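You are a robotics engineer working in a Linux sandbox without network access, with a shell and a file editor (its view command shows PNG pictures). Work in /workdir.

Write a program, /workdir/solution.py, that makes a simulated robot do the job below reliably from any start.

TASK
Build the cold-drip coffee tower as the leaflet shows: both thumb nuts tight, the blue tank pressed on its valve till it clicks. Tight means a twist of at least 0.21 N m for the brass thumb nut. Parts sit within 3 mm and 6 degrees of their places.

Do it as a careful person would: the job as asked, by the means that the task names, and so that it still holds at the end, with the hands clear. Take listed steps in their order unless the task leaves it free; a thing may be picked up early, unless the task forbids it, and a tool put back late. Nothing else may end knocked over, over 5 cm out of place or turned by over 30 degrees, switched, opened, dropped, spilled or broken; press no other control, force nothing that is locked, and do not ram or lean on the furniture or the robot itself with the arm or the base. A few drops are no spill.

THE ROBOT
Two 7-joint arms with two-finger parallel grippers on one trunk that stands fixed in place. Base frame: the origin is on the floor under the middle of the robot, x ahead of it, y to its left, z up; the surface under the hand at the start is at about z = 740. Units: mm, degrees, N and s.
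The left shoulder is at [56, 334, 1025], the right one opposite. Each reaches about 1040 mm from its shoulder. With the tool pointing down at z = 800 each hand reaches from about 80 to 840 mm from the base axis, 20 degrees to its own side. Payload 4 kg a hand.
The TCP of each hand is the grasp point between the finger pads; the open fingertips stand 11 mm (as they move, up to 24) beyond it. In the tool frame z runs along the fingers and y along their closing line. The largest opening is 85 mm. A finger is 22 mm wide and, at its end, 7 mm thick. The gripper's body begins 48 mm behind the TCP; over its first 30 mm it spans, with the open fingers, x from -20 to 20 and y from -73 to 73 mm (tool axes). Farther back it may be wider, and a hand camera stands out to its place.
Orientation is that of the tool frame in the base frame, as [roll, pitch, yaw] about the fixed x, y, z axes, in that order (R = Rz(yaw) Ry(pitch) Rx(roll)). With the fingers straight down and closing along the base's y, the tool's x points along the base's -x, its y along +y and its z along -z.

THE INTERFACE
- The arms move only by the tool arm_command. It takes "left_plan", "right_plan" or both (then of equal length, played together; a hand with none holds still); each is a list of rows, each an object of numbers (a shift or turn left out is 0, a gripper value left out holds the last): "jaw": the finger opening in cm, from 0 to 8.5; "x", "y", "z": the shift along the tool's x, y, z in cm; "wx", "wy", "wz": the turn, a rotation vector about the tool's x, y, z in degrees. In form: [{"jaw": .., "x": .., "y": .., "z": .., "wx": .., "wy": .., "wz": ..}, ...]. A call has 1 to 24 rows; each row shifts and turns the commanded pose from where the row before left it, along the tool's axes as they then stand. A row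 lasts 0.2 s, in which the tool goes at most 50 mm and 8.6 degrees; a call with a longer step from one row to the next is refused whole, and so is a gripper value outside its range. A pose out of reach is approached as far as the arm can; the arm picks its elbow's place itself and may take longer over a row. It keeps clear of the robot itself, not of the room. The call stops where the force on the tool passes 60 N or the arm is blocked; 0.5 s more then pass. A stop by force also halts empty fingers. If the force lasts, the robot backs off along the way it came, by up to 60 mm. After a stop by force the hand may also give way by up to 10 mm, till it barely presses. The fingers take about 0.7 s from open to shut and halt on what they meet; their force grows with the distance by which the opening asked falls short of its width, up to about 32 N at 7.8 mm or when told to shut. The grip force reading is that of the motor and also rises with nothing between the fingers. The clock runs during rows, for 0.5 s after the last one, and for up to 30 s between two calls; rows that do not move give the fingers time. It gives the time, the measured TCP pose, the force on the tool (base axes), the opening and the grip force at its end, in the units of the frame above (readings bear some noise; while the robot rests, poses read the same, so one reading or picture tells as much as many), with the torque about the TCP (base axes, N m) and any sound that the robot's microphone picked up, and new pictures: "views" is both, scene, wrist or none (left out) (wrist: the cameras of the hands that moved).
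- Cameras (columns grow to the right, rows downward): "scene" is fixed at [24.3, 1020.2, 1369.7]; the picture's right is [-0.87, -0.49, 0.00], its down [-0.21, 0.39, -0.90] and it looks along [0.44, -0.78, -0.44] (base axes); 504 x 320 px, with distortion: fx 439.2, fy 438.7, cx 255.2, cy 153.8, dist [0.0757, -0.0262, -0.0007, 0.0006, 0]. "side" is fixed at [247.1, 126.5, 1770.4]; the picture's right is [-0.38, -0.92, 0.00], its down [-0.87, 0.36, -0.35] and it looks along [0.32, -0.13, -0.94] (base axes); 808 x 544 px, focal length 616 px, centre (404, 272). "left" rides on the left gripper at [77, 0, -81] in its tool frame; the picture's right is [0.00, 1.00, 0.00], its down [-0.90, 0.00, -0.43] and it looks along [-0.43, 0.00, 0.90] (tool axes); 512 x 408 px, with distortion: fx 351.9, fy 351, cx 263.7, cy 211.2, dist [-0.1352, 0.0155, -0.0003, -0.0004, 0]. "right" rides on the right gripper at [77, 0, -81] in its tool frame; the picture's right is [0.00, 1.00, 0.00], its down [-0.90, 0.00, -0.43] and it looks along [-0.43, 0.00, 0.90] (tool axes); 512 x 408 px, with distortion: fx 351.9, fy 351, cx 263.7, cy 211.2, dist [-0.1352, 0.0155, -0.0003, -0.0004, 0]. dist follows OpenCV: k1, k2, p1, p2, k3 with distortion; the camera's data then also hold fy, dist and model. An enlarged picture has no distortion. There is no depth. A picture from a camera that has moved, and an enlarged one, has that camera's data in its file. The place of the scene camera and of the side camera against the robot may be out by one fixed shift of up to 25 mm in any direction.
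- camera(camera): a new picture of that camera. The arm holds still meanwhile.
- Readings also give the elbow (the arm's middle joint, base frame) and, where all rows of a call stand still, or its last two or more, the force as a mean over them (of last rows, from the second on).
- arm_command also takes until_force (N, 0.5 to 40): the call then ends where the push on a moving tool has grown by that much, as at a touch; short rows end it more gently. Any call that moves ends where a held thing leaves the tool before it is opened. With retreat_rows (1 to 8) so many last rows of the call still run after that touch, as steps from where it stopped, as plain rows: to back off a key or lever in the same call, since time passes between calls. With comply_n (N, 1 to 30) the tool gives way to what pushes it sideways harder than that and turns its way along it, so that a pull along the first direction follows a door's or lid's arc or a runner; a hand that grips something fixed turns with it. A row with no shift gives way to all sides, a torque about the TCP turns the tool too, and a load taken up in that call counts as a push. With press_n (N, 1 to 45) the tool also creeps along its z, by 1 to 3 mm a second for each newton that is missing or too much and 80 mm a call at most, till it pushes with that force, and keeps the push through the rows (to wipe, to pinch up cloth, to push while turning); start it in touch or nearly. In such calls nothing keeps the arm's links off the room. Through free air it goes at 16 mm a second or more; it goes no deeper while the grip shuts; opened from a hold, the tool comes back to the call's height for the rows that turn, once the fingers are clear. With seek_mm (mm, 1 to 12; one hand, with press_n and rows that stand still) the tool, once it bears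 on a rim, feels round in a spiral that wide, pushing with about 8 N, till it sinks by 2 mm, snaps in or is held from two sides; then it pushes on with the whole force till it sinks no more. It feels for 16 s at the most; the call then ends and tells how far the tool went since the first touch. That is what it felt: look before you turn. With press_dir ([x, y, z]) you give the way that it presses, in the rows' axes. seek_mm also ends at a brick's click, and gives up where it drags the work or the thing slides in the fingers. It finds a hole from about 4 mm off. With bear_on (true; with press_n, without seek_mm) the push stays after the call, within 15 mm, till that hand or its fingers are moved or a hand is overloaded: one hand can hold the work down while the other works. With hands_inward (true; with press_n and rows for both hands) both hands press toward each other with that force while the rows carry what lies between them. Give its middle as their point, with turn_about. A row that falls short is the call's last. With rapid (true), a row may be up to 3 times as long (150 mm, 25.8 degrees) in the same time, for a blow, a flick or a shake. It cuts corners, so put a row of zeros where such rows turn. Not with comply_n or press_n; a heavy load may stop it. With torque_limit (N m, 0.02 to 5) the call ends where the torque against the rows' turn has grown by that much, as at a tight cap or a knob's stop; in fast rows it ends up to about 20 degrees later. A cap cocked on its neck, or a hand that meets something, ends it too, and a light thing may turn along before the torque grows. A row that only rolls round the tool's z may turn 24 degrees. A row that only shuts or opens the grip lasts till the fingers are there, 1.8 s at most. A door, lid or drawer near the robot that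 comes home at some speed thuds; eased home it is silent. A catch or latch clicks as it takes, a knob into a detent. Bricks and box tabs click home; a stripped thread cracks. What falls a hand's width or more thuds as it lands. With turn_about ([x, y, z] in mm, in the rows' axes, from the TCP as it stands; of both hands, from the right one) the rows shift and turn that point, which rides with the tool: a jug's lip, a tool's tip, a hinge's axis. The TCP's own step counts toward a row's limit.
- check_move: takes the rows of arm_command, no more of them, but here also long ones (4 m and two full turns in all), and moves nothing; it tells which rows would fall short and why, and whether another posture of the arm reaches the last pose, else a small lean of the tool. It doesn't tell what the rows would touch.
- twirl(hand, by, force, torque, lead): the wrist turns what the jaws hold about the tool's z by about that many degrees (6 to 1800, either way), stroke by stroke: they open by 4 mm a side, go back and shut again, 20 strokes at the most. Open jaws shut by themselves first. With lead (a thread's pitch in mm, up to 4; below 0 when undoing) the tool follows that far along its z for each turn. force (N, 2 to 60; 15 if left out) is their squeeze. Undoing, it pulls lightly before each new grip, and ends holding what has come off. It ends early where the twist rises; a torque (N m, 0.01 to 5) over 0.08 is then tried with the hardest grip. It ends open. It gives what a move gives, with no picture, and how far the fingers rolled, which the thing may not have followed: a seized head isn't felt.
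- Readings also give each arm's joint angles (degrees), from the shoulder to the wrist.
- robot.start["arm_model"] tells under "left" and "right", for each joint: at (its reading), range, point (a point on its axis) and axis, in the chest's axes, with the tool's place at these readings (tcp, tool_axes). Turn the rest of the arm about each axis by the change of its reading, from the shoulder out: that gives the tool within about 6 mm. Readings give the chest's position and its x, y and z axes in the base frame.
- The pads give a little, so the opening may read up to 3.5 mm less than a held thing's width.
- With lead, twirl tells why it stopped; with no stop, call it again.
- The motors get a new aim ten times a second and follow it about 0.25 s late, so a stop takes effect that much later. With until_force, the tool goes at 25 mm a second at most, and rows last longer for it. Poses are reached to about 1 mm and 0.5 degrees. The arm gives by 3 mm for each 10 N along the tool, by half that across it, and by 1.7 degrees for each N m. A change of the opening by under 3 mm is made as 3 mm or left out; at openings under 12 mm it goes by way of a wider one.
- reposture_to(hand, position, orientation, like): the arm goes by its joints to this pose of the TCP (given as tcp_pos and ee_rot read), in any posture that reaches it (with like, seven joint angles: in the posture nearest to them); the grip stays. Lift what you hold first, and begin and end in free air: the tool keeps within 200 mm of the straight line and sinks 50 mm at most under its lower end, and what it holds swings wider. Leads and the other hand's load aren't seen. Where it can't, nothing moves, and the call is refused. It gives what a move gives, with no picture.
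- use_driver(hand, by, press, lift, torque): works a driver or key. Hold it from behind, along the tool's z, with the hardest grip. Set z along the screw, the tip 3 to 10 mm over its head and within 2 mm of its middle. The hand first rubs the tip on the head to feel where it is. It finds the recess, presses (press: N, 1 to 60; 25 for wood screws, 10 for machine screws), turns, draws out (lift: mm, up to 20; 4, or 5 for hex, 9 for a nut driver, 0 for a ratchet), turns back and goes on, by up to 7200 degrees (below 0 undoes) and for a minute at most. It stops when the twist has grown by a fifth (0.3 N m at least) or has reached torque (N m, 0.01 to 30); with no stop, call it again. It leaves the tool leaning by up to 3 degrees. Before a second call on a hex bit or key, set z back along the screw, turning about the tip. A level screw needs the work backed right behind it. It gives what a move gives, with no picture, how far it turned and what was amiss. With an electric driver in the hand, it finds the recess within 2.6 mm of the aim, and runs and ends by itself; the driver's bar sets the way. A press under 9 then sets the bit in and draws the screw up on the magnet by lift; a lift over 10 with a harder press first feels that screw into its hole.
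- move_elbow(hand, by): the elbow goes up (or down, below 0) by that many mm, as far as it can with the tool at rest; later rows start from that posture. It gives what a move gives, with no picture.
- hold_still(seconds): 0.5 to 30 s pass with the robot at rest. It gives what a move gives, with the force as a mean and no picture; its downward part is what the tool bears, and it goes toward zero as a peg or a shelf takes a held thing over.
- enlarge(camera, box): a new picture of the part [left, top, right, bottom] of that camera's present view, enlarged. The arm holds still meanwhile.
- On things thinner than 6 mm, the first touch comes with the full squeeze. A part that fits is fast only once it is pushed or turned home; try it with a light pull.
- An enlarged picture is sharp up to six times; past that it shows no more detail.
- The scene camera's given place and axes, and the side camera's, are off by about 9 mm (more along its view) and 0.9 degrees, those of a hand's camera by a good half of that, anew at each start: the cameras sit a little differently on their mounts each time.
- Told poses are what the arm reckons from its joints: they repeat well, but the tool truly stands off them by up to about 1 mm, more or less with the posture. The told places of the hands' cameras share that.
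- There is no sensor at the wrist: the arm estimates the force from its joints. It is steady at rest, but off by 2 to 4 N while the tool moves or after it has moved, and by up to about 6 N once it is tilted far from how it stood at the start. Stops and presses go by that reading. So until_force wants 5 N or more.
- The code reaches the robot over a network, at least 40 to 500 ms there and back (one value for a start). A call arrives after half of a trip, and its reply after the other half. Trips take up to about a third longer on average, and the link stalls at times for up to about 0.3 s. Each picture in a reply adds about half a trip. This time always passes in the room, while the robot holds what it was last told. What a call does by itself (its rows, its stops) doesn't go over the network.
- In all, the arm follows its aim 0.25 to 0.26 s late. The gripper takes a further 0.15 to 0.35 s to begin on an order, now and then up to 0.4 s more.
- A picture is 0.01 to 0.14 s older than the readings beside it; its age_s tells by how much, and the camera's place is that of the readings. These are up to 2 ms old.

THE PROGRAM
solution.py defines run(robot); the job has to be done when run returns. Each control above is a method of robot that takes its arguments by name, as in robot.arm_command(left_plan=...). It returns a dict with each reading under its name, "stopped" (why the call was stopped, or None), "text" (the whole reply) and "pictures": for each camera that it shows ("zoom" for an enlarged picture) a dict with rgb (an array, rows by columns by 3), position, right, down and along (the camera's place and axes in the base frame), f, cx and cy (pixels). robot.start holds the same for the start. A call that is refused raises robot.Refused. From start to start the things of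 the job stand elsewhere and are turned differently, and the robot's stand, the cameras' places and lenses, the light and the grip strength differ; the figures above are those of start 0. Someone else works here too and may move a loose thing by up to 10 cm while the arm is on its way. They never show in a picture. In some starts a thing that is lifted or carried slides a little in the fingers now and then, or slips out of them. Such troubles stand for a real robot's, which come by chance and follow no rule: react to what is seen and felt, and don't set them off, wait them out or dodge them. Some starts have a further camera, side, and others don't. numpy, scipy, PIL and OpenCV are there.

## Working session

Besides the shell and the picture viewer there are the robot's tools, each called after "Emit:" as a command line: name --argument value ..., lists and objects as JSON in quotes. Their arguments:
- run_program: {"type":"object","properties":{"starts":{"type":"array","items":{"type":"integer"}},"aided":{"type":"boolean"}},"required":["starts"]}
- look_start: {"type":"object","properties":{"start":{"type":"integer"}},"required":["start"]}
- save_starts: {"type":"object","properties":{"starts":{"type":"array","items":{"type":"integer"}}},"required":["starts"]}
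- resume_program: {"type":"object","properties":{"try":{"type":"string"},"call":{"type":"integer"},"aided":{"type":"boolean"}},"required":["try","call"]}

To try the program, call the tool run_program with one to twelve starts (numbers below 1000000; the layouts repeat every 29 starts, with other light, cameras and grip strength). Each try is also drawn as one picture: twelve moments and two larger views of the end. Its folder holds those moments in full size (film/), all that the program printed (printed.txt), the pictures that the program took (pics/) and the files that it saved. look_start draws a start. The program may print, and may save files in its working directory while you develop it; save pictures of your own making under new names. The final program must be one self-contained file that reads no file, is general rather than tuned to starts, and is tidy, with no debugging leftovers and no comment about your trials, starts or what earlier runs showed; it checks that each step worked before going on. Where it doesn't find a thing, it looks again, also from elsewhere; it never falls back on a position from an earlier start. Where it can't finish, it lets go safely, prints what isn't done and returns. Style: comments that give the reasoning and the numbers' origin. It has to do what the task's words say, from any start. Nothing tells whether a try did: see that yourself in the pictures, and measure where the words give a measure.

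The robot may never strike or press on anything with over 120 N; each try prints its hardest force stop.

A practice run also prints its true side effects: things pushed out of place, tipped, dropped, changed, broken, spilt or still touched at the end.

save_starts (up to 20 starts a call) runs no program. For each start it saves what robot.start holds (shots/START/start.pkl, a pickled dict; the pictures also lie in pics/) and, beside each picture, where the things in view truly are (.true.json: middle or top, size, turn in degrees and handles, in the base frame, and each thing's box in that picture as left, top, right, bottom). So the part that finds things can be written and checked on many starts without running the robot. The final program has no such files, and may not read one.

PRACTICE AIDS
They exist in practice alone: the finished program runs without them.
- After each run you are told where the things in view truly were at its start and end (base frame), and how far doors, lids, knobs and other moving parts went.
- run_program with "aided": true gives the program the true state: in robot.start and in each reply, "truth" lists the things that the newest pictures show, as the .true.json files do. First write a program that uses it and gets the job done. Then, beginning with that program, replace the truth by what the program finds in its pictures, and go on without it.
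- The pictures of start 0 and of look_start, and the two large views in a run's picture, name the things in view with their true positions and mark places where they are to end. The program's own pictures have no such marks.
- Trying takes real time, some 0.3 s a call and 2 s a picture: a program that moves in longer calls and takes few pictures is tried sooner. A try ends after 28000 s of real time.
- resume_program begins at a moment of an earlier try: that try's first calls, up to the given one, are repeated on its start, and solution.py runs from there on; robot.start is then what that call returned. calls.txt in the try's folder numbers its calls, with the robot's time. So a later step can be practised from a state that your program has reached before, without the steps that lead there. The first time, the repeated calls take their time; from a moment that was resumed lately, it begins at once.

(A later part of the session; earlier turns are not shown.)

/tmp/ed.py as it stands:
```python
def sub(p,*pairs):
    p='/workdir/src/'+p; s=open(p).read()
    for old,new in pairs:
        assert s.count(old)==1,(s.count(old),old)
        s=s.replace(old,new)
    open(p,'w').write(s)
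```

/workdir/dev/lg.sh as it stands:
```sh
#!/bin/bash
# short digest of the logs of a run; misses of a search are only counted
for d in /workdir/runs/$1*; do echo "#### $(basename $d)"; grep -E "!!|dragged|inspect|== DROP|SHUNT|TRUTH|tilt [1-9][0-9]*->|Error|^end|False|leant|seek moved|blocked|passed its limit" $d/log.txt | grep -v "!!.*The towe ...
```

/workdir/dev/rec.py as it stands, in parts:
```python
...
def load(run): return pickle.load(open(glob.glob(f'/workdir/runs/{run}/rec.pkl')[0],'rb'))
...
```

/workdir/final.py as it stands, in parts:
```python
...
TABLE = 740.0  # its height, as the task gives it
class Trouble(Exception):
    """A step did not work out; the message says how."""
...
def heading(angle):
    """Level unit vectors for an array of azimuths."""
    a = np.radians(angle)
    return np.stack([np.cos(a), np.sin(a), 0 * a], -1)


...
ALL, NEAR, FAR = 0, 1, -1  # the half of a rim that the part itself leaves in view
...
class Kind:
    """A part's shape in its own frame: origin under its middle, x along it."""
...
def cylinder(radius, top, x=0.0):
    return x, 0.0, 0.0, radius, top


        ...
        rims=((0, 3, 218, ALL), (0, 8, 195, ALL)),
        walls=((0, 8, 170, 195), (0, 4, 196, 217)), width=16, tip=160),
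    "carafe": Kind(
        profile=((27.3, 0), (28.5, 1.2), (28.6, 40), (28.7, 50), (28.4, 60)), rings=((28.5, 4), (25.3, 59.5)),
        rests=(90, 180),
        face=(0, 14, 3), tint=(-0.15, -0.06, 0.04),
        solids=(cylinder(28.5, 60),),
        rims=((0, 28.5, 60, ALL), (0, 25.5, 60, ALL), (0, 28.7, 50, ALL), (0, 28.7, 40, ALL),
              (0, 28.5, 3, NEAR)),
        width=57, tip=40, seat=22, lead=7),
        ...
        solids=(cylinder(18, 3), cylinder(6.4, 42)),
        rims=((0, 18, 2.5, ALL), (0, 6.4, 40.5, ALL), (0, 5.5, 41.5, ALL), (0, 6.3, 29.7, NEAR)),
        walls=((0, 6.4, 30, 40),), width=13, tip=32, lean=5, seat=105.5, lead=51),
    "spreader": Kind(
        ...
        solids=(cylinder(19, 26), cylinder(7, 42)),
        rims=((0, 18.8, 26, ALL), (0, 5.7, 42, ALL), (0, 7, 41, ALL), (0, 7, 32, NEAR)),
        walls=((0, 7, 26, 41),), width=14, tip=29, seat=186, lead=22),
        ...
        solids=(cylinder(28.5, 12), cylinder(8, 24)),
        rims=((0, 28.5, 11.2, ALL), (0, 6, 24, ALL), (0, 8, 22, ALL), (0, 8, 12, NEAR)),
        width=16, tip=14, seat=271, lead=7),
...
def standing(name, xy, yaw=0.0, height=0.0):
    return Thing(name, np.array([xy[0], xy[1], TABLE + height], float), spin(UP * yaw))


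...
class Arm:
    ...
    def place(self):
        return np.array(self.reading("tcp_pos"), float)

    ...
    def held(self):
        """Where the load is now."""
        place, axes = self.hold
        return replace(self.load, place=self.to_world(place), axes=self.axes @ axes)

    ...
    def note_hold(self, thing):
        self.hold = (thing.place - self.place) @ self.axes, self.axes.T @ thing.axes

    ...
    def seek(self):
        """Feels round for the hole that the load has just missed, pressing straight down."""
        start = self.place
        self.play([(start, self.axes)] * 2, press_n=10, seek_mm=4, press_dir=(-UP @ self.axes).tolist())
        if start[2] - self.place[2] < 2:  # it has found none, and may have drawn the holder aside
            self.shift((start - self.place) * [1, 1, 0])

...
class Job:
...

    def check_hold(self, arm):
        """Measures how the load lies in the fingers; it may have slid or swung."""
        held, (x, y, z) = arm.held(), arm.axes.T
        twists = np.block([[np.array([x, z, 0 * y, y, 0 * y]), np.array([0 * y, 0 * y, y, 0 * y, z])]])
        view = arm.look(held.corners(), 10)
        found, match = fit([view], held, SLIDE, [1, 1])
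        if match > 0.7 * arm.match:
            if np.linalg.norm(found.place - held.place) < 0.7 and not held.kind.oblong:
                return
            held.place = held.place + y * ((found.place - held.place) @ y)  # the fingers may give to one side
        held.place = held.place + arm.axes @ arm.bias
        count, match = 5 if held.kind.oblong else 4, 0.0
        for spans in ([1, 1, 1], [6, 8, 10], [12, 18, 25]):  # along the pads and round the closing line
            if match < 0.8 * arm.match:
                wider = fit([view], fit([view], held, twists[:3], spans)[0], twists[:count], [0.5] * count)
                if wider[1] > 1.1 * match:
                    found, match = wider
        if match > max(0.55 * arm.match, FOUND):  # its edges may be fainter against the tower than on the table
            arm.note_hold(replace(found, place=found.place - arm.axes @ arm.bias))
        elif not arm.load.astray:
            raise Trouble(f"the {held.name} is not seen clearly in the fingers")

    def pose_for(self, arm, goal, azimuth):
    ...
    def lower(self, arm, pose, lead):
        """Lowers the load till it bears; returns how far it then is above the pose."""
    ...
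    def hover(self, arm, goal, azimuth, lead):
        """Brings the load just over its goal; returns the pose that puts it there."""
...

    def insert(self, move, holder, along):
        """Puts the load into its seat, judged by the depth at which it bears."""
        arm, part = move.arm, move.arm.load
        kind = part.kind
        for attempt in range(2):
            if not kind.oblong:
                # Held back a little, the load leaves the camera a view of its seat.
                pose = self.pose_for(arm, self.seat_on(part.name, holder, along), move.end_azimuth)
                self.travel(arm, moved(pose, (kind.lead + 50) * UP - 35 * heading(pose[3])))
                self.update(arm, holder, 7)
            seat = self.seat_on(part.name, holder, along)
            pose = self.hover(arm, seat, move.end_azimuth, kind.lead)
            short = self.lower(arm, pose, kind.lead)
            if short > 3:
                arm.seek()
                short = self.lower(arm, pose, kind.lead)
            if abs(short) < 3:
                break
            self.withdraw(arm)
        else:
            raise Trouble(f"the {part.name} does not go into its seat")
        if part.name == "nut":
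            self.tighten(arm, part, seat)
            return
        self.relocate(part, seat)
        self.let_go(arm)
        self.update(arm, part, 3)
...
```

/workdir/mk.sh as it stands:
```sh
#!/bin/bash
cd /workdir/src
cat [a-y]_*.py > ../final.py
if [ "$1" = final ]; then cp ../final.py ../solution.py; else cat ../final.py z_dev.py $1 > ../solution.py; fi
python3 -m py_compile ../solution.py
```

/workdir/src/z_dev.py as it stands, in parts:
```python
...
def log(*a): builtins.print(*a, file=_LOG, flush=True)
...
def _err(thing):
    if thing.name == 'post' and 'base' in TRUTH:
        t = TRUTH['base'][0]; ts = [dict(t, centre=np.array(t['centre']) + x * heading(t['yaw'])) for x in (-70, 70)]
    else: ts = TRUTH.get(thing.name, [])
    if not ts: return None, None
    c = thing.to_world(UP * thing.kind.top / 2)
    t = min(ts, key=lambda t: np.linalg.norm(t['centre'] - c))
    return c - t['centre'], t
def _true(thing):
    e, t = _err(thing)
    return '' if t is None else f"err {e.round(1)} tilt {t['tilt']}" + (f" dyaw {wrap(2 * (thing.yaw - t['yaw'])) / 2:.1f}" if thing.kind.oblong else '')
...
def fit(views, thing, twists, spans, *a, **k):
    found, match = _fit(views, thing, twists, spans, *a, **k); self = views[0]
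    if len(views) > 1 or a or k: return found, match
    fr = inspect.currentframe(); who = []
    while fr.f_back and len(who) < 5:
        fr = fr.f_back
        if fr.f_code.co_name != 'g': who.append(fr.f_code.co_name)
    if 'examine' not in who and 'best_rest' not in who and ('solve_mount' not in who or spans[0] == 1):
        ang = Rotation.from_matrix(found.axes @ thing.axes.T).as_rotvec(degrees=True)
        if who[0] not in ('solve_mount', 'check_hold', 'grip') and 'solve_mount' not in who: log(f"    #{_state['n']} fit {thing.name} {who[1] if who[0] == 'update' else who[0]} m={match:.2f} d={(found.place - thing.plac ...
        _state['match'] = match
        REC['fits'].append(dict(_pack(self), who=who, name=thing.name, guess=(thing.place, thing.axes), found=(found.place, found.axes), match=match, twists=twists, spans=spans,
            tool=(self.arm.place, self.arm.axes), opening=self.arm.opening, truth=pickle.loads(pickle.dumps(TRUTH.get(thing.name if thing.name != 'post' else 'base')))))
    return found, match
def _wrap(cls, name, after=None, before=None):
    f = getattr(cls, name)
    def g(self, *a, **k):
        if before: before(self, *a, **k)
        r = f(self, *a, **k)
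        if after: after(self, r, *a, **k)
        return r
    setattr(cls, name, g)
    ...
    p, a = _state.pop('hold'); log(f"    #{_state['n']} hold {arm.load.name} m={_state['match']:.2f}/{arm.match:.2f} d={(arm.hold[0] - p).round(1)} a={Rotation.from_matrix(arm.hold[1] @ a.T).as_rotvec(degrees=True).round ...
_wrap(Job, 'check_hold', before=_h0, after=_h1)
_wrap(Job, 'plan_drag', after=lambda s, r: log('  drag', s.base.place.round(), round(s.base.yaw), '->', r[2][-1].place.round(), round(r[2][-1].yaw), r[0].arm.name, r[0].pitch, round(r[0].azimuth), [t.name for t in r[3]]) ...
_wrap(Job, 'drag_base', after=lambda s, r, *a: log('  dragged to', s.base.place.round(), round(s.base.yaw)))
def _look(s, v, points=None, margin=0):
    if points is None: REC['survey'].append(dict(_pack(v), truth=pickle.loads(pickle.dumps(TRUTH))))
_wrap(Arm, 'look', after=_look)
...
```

```bash
cd /workdir; cp -r src /tmp/src_037; cat > /tmp/e1.py <<'E'
import sys; sys.path.insert(0,'/tmp')
from ed import sub
sub('a_model.py',
('''        walls=((0, 8, 170, 195), (0, 4, 196, 217)), width=16, tip=160),
''','''        walls=((0, 8, 170, 195), (0, 4, 196, 217)), width=16, tip=160),
    "stud": Kind(  # what the pale board leaves in view of a post
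        solids=(cylinder(4, 218),),
        rims=((0, 3.2, 218, ALL), (0, 4, 217, FAR)), walls=((0, 4, 208, 217),)),
'''),
('''        rims=((0, 28.5, 60, ALL), (0, 25.5, 60, ALL), (0, 28.7, 50, ALL), (0, 28.7, 40, ALL),
              (0, 28.5, 3, NEAR)),''','''        rims=((0, 28.5, 60, ALL), (0, 25.5, 59.3, ALL), (0, 26.2, 60, ALL), (0, 28.8, 50, ALL),
              (0, 28.8, 40, ALL), (0, 28.4, 1, NEAR)),'''),
('''        rims=((0, 18, 2.5, ALL), (0, 6.4, 40.5, ALL), (0, 5.5, 41.5, ALL), (0, 6.3, 29.7, NEAR)),
        walls=((0, 6.4, 30, 40),)''','''        rims=((0, 18, 3.7, ALL), (0, 6.5, 40.3, ALL), (0, 5.5, 41.4, ALL), (0, 6.5, 30.2, NEAR),
              (0, 17.5, 4.4, ALL)),
        walls=((0, 6.4, 30, 40),)'''),
('''        rims=((0, 18.8, 26, ALL), (0, 5.7, 42, ALL), (0, 7, 41, ALL), (0, 7, 32, NEAR)),''',
'''        rims=((0, 18.3, 26.8, ALL), (0, 5.8, 42.6, ALL), (0, 7, 41.3, NEAR), (0, 7.2, 32.3, NEAR),
              (0, 19, 26.2, NEAR)),'''),
('''        rims=((0, 28.5, 11.2, ALL), (0, 6, 24, ALL), (0, 8, 22, ALL), (0, 8, 12, NEAR)),''',
'''        rims=((0, 28.5, 11, ALL), (0, 6, 24.1, ALL), (0, 8.1, 22.1, ALL), (0, 8, 12, NEAR),
              (0, 27.5, 12.2, ALL)),'''))
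sub('c_arm.py',("if start[2] - self.place[2] < 2:  # it has found none","if start[2] - self.place[2] < 1:  # it has found none"))
sub('f_job.py',
('''    def check_hold(self, arm):
        """Measures how the load lies in the fingers; it may have slid or swung."""
''','''    def sight_load(self, arm):
        """The load as a look shows it, or None; it may have slid or swung in the fingers."""
'''),
('''not held.kind.oblong:
                return
''','''not held.kind.oblong:
                return held
'''),
('''            arm.note_hold(replace(found, place=found.place - arm.axes @ arm.bias))
        elif not arm.load.astray:
            raise Trouble(f"the {held.name} is not seen clearly in the fingers")
''','''            return replace(found, place=found.place - arm.axes @ arm.bias)
        return None

    def check_hold(self, arm):
        seen = self.sight_load(arm)
        if seen:
            arm.note_hold(seen)
        elif not arm.load.astray:
            raise Trouble(f"the {arm.load.name} is not seen clearly in the fingers")
'''),
('''    def insert(self, move, holder, along):
        """Puts the load into its seat, judged by the depth at which it bears."""
        arm, part = move.arm, move.arm.load
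        kind = part.kind
        for attempt in range(2):
''','''    def insert(self, move, holder, along):
        """Puts the load into its seat, judged by the depth at which it bears."""
        arm, part = move.arm, move.arm.load
        kind = part.kind
        slack = min(3, kind.lead / 2)  # on the seat's rim it is short by the whole lead

        def sink():
            short = self.lower(arm, pose, kind.lead)
            seen = short > slack and self.sight_load(arm)  # it may only have slid in the fingers
            return seen.place[2] - seat.place[2] if seen else short

        for _ in range(2):
'''),
('''            pose = self.hover(arm, seat, move.end_azimuth, kind.lead)
            short = self.lower(arm, pose, kind.lead)
            if short > 3:
                arm.seek()
                short = self.lower(arm, pose, kind.lead)
            if abs(short) < 3:
                break
''','''            if part.name == "nut":  # the board has nearly as much play on its post as the nut's chamfer takes up
                stud = standing("stud", seat.place)
                self.update(arm, stud, 3, needed=False)
                seat.place[:2] = stud.place[:2]
            pose = self.hover(arm, seat, move.end_azimuth, kind.lead)
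            short = sink()
            if short > slack:
                arm.seek()
                short = sink()
            if -3 < short <= slack:
                break
'''))
sub('z_dev.py',
("if who[0] not in ('solve_mount', 'check_hold', 'grip')","if who[0] not in ('solve_mount', 'sight_load', 'grip')"),
("    if thing.name == 'post' and 'base' in TRUTH:","    if thing.name in ('post', 'stud') and 'base' in TRUTH:"),
("_wrap(Job, 'check_hold', before=_h0, after=_h1)\n","""_wrap(Job, 'check_hold', before=_h0, after=_h1)
def _sl(s, r, arm):
    if 'hold' not in _state: log(f"    #{_state['n']} in situ {arm.load.name} m={_state['match']:.2f}/{arm.match:.2f}", r and (r.place - arm.held().place).round(1), r and f"short {r.place[2] - TABLE - r.kind.seat:.1f} {_true(r)}")
_wrap(Job, 'sight_load', after=_sl)
"""))
E
python3 /tmp/e1.py; cat > dev/x_off.py <<'E'

# dev: the nut is aimed off its post on purpose, so that the seek is needed
_upd = Job.update
def update(self, arm, thing, span, needed=True):
    m = _upd(self, arm, thing, span, needed)
    if thing.name == 'stud':
        _state['k'] = _state.get('k', 0) + 1; thing.place = thing.place + 2.7 * heading(_state['n'] * 47.0); log('  OFFSET', 2.7 * heading(_state['n'] * 47.0))
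    return m
Job.update = update
E
./mk.sh ../dev/x_off.py; awk 'length>120' final.py | wc -l; cat /tmp/ed.py
```

```text
0
def sub(p,*pairs):
    p='/workdir/src/'+p; s=open(p).read()
    for old,new in pairs:
        assert s.count(old)==1,(s.count(old),old)
        s=s.replace(old,new)
    open(p,'w').write(s)
```

Emit:
run_program --starts '[100,98,95]' --aided true

```text
start 100: the program ran to its end; ended at 1207 s after 515 calls; force stops 0; side effects: none; picture: runs/038_start100/film.png
truly, at the start (base frame, mm): tower base middle [635.0, 8.0, 849.0], turned -90.0 degrees; clear carafe middle [474.0, 146.0, 770.0], turned 36.0 degrees; black funnel middle [758.0, 281.0, 748.0], turned 176.0 degrees; dark shelf board middle [576.0, 242.0, 746.0], turned -97.0 degrees; amber grounds cup middle [506.0, 55.0, 767.0], turned -7.0 degrees; mesh filter middle [680.0, 245.0, 761.0], turned 59.0 degrees; white drip spreader middle [793.0, 49.0, 747.0], turned 45.0 degrees; pale shelf board middle [656.0, -413.0, 746.0], turned 129.0 degrees; steel drip valve middle [680.0, -201.0, 761.0], turned 46.0 degrees; wooden tank lid middle [514.0, -268.0, 752.0], turned 80.0 degrees; brass thumb nut middle [499.0, -192.0, 747.0], turned -39.0 degrees; brass thumb nut middle [732.0, -108.0, 747.0], turned -135.0 degrees; blue water tank middle [490.0, -31.0, 773.0], turned 19.0 degrees
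truly, at the end (base frame, mm): tower base middle [639.0, 11.0, 849.0], turned -87.0 degrees; clear carafe middle [639.0, 10.0, 792.0], turned 32.0 degrees; black funnel middle [639.0, 10.0, 822.0], turned 135.0 degrees; dark shelf board middle [639.0, 10.0, 858.0], turned -87.0 degrees; amber grounds cup middle [639.0, 11.0, 869.0], turned 11.0 degrees; mesh filter middle [640.0, 11.0, 866.0], turned 36.0 degrees; white drip spreader middle [639.0, 11.0, 896.0], turned 3.0 degrees; pale shelf board middle [638.0, 10.0, 942.0], turned -86.0 degrees; steel drip valve middle [639.0, 11.0, 947.0], turned 62.0 degrees; wooden tank lid middle [639.0, 10.0, 1023.0], turned 106.0 degrees; brass thumb nut middle [634.0, 81.0, 955.0], turned -50.0 degrees; brass thumb nut middle [643.0, -59.0, 955.0], turned -147.0 degrees; blue water tank middle [639.0, 11.0, 985.0], turned 38.0 degrees
The tower stands, with both nuts tight and the tank clicked home.

start 98: the program ran to its end; ended at 1576 s after 703 calls; force stops 0; side effects: none; picture: runs/038_start98/film.png
truly, at the start (base frame, mm): tower base middle [492.0, -81.0, 849.0], turned 84.0 degrees; clear carafe middle [504.0, 176.0, 770.0], turned -69.0 degrees; black funnel middle [500.0, 72.0, 748.0], turned 9.0 degrees; dark shelf board middle [669.0, 83.0, 746.0], turned 142.0 degrees; amber grounds cup middle [534.0, 277.0, 767.0], turned -123.0 degrees; mesh filter middle [709.0, -85.0, 761.0], turned -129.0 degrees; white drip spreader middle [666.0, 222.0, 747.0], turned -68.0 degrees; pale shelf board middle [692.0, -194.0, 746.0], turned 15.0 degrees; steel drip valve middle [521.0, -490.0, 761.0], turned 44.0 degrees; wooden tank lid middle [536.0, -249.0, 752.0], turned -157.0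 degrees; brass thumb nut middle [554.0, -339.0, 747.0], turned 128.0 degrees; brass thumb nut middle [678.0, -378.0, 747.0], turned 52.0 degrees; blue water tank middle [834.0, -299.0, 773.0], turned -169.0 degrees; leaflet middle [921.0, 22.0, 873.0], turned -95.0 degrees
truly, at the end (base frame, mm): tower base middle [492.0, -81.0, 849.0], turned 84.0 degrees; clear carafe middle [493.0, -81.0, 792.0], turned -95.0 degrees; black funnel middle [492.0, -81.0, 822.0], turned -42.0 degrees; dark shelf board middle [492.0, -82.0, 858.0], turned 84.0 degrees; amber grounds cup middle [491.0, -82.0, 869.0], turned -23.0 degrees; mesh filter middle [491.0, -82.0, 866.0], turned -111.0 degrees; white drip spreader middle [491.0, -82.0, 896.0], turned -112.0 degrees; pale shelf board middle [492.0, -81.0, 942.0], turned 84.0 degrees; steel drip valve middle [492.0, -81.0, 947.0], turned 121.0 degrees; wooden tank lid middle [492.0, -81.0, 1023.0], turned -104.0 degrees; brass thumb nut middle [484.0, -151.0, 955.0], turned 115.0 degrees; brass thumb nut middle [500.0, -11.0, 955.0], turned 78.0 degrees; blue water tank middle [492.0, -81.0, 985.0], turned -138.0 degrees
The tower stands, with both nuts tight and the tank clicked home.

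start 95: the program ran to its end; ended at 1234 s after 527 calls; force stops 0; side effects: none; picture: runs/038_start95/film.png
truly, at the start (base frame, mm): tower base middle [592.0, -21.0, 849.0], turned -93.0 degrees; clear carafe middle [498.0, 334.0, 770.0], turned 152.0 degrees; black funnel middle [515.0, 156.0, 748.0], turned 164.0 degrees; dark shelf board middle [622.0, 198.0, 746.0], turned -98.0 degrees; amber grounds cup middle [716.0, -152.0, 767.0], turned -63.0 degrees; mesh filter middle [716.0, 257.0, 761.0], turned -130.0 degrees; white drip spreader middle [670.0, 379.0, 747.0], turned 179.0 degrees; pale shelf board middle [557.0, -268.0, 746.0], turned -122.0 degrees; steel drip valve middle [442.0, -238.0, 761.0], turned 120.0 degrees; wooden tank lid middle [728.0, -291.0, 752.0], turned -67.0 degrees; brass thumb nut middle [477.0, -94.0, 747.0], turned -2.0 degrees; brass thumb nut middle [691.0, -19.0, 747.0], turned 59.0 degrees; blue water tank middle [732.0, 49.0, 773.0], turned 87.0 degrees
truly, at the end (base frame, mm): tower base middle [588.0, -26.0, 849.0], turned -90.0 degrees; clear carafe middle [589.0, -27.0, 792.0], turned 122.0 degrees; black funnel middle [588.0, -27.0, 822.0], turned 156.0 degrees; dark shelf board middle [589.0, -27.0, 858.0], turned -90.0 degrees; amber grounds cup middle [588.0, -26.0, 869.0], turned -40.0 degrees; mesh filter middle [588.0, -25.0, 866.0], turned -153.0 degrees; white drip spreader middle [588.0, -25.0, 896.0], turned 141.0 degrees; pale shelf board middle [589.0, -26.0, 942.0], turned -90.0 degrees; wooden tank lid middle [590.0, -26.0, 1023.0], turned -45.0 degrees; brass thumb nut middle [588.0, -96.0, 955.0], turned -46.0 degrees; brass thumb nut middle [589.0, 44.0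, 955.0], turned 64.0 degrees; blue water tank middle [589.0, -25.0, 985.0], turned 84.0 degrees
The tower stands, with both nuts tight and the tank clicked home.
```

```bash
cd /workdir; for s in 100 98 95; do echo "## $s"; awk '/install \(.nut/{p=1} /install \(.valve/{p=0} p' runs/038_start$s/log.txt | grep -E "stud|OFFSET|hold|lower|seek moved|situ|!!|insert" | sed 's/time: .*row 1//; s/; the comm.*//; s/  */ /g' | cut -c1-130; done; echo; grep -H "in situ" runs/038*/log.txt | grep -v nut | cut -c1-170; dev/lg.sh 038_start98
```

```text
## 100
 #297 fit stud update m=1.35 d=[-0.9 0.2 0. ] err [-0.1 0.3 0. ] tilt 0
 OFFSET [ 0.42 -2.67 0. ]
 #299 hold nut m=1.18/1.03 d=[ 0. -0. 0.] a=[-0. 0. 0.] err [-0.5 1.1 -0.2] tilt 1
 #310 lower short 2.8 lateral [ 0. -0.1] F [1.0, -0.9, 2.2]
 #311 in situ nut m=1.19/1.03 [0. 0. 0.] short 2.8 err [-0.8 0.6 -0.2] tilt 1
 seek moved [-1.5 2.6 -3.1] (right hand): it sank and bears again, or is held from two sides
 #313 lower short -0.3 lateral [-1.6 2.5] F [4.0, -0.1, 6.7]
 #366 fit stud update m=1.26 d=[0.5 0.5 0. ] err [ 0.2 -1.5 0. ] tilt 0
 OFFSET [ 0.56 -2.64 0. ]
 #368 hold nut m=1.10/0.95 d=[ 0. -0. -0.] a=[ 0. 0. -0.] err [ 1.4 -0.2 -0.6] tilt 0
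 #379 lower short 2.8 lateral [ 0. -0.4] F [-1.1, 0.5, 2.2]
 #380 in situ nut m=1.20/0.95 [-0.8 -0.5 -0.3] short 2.5 err [-0. -1. -0.5] tilt 1
 seek moved [-0.8 6.9 -3.1] time: 827.0 None
 #382 lower short -0.4 lateral [-0.4 6.5] F [0.0, 0.0, 2.1]
## 98
 #488 fit stud update m=1.51 d=[-0.8 0.1 0. ] err [-0.3 -0. 0. ] tilt 0
 OFFSET [-0.65 -2.62 0. ]
 #490 hold nut m=1.14/1.00 d=[0. 0. 0.] a=[ 0. -0. 0.] err [-0.9 -1.1 -0.8] tilt 0
 #500 lower short 0.5 lateral [-0.4 1.6] F [-2.9, 0.0, -0.2]
 #549 fit stud update m=1.27 d=[ 0.3 -1.4 0. ] err [ 0.5 -0.2 0. ] tilt 0
 OFFSET [-1.23 -2.41 0. ]
 #551 hold nut m=0.94/1.01 d=[ 0.7 -0.4 0.7] a=[-0. 0.9 -0. ] err [0.4 0.2 0.9] tilt 0
 #562 lower short 4.0 lateral [ 0. -0.2] F [0.7, -2.0, 0.0]
 #563 in situ nut m=0.93/1.01 [0. 0. 0.] short 4.0 err [-0.3 0.7 1. ] tilt 1
 seek moved [ 0.9 2.4 -3.1] (right hand): it sank and bears again, or is held from two sides
 #565 lower short 0.9 lateral [0.9 2.2] F [0.3, -1.8, -0.4]
## 95
 #309 fit stud update m=1.35 d=[ 0.2 -0.8 0. ] err [0.6 0.3 0. ] tilt 0
 OFFSET [-1.47 2.26 0. ]
 #311 hold nut m=0.91/0.74 d=[-0. -0. 0.] a=[-0. -0. 0.] err [0.7 0.8 0. ] tilt 0
 #322 lower short 3.1 lateral [-0.3 -0.2] F [1.5, 0.3, 2.4]
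 #323 in situ nut m=1.00/0.74 [0. 0. 0.] short 3.1 err [0.5 0.3 0.1] tilt 0
 seek moved [ 3. -1.9 -3.5] (right hand): it sank and bears again, or is held from two sides
 #325 lower short -0.4 lateral [ 2.7 -2.1] F [1.6, -0.5, 7.2]
 #375 fit stud update m=1.33 d=[-0.6 -0.7 0. ] err [1.2 0.1 0. ] tilt 0
 OFFSET [ 2.61 -0.7 0. ]
 #377 hold nut m=1.02/0.90 d=[0. 0. 0.] a=[ 0. -0. -0.] err [ 0.2 -0.2 -0.6] tilt 0
 #388 lower short 2.8 lateral [-0.4 0.5] F [1.8, 0.6, 1.6]
 #389 in situ nut m=1.03/0.90 [0. 0. 0.] short 2.8 err [ 0.7 -0.1 -0.2] tilt 1
 seek moved [-6.2 -4.1 -3.9] time: 847.4 None
 #391 lower short -2.0 lateral [-2.9 -3.8] F [5.8, 0.7, 1.3]

runs/038_start95/log.txt:    #483 in situ tank m=1.49/1.68 [-0.8  1.1 -6.5] short 1.5 err [-1.4  0.9  0.5] tilt 0
#### 038_start98
 !! #94 SLIP
 #283 ins cup at [532 80] m=1.20 tilt 76 err [ 1 -0.7 0.1] tilt 76
 TRUTH odd {'cup': [([530, 65, 767], 76)]}
 plan cup at [533 90] right pitch -12 az 85->-30 cost 16.1 RELAY [563 87] tilt 76->77
 #318 ins cup at [540 100] m=1.44 tilt 75 err [ 1.1 -1.1 0 ] tilt 76
 plan cup at [566 86] right pitch -44 az 150->60 cost 10.4 RELAY [560 180] tilt 75->0
 seek moved [ 0.9 2.4 -3.1]
end 703 1575.6 {}
```

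```bash
cd /workdir; ./mk.sh
```

```text
(no output)
```

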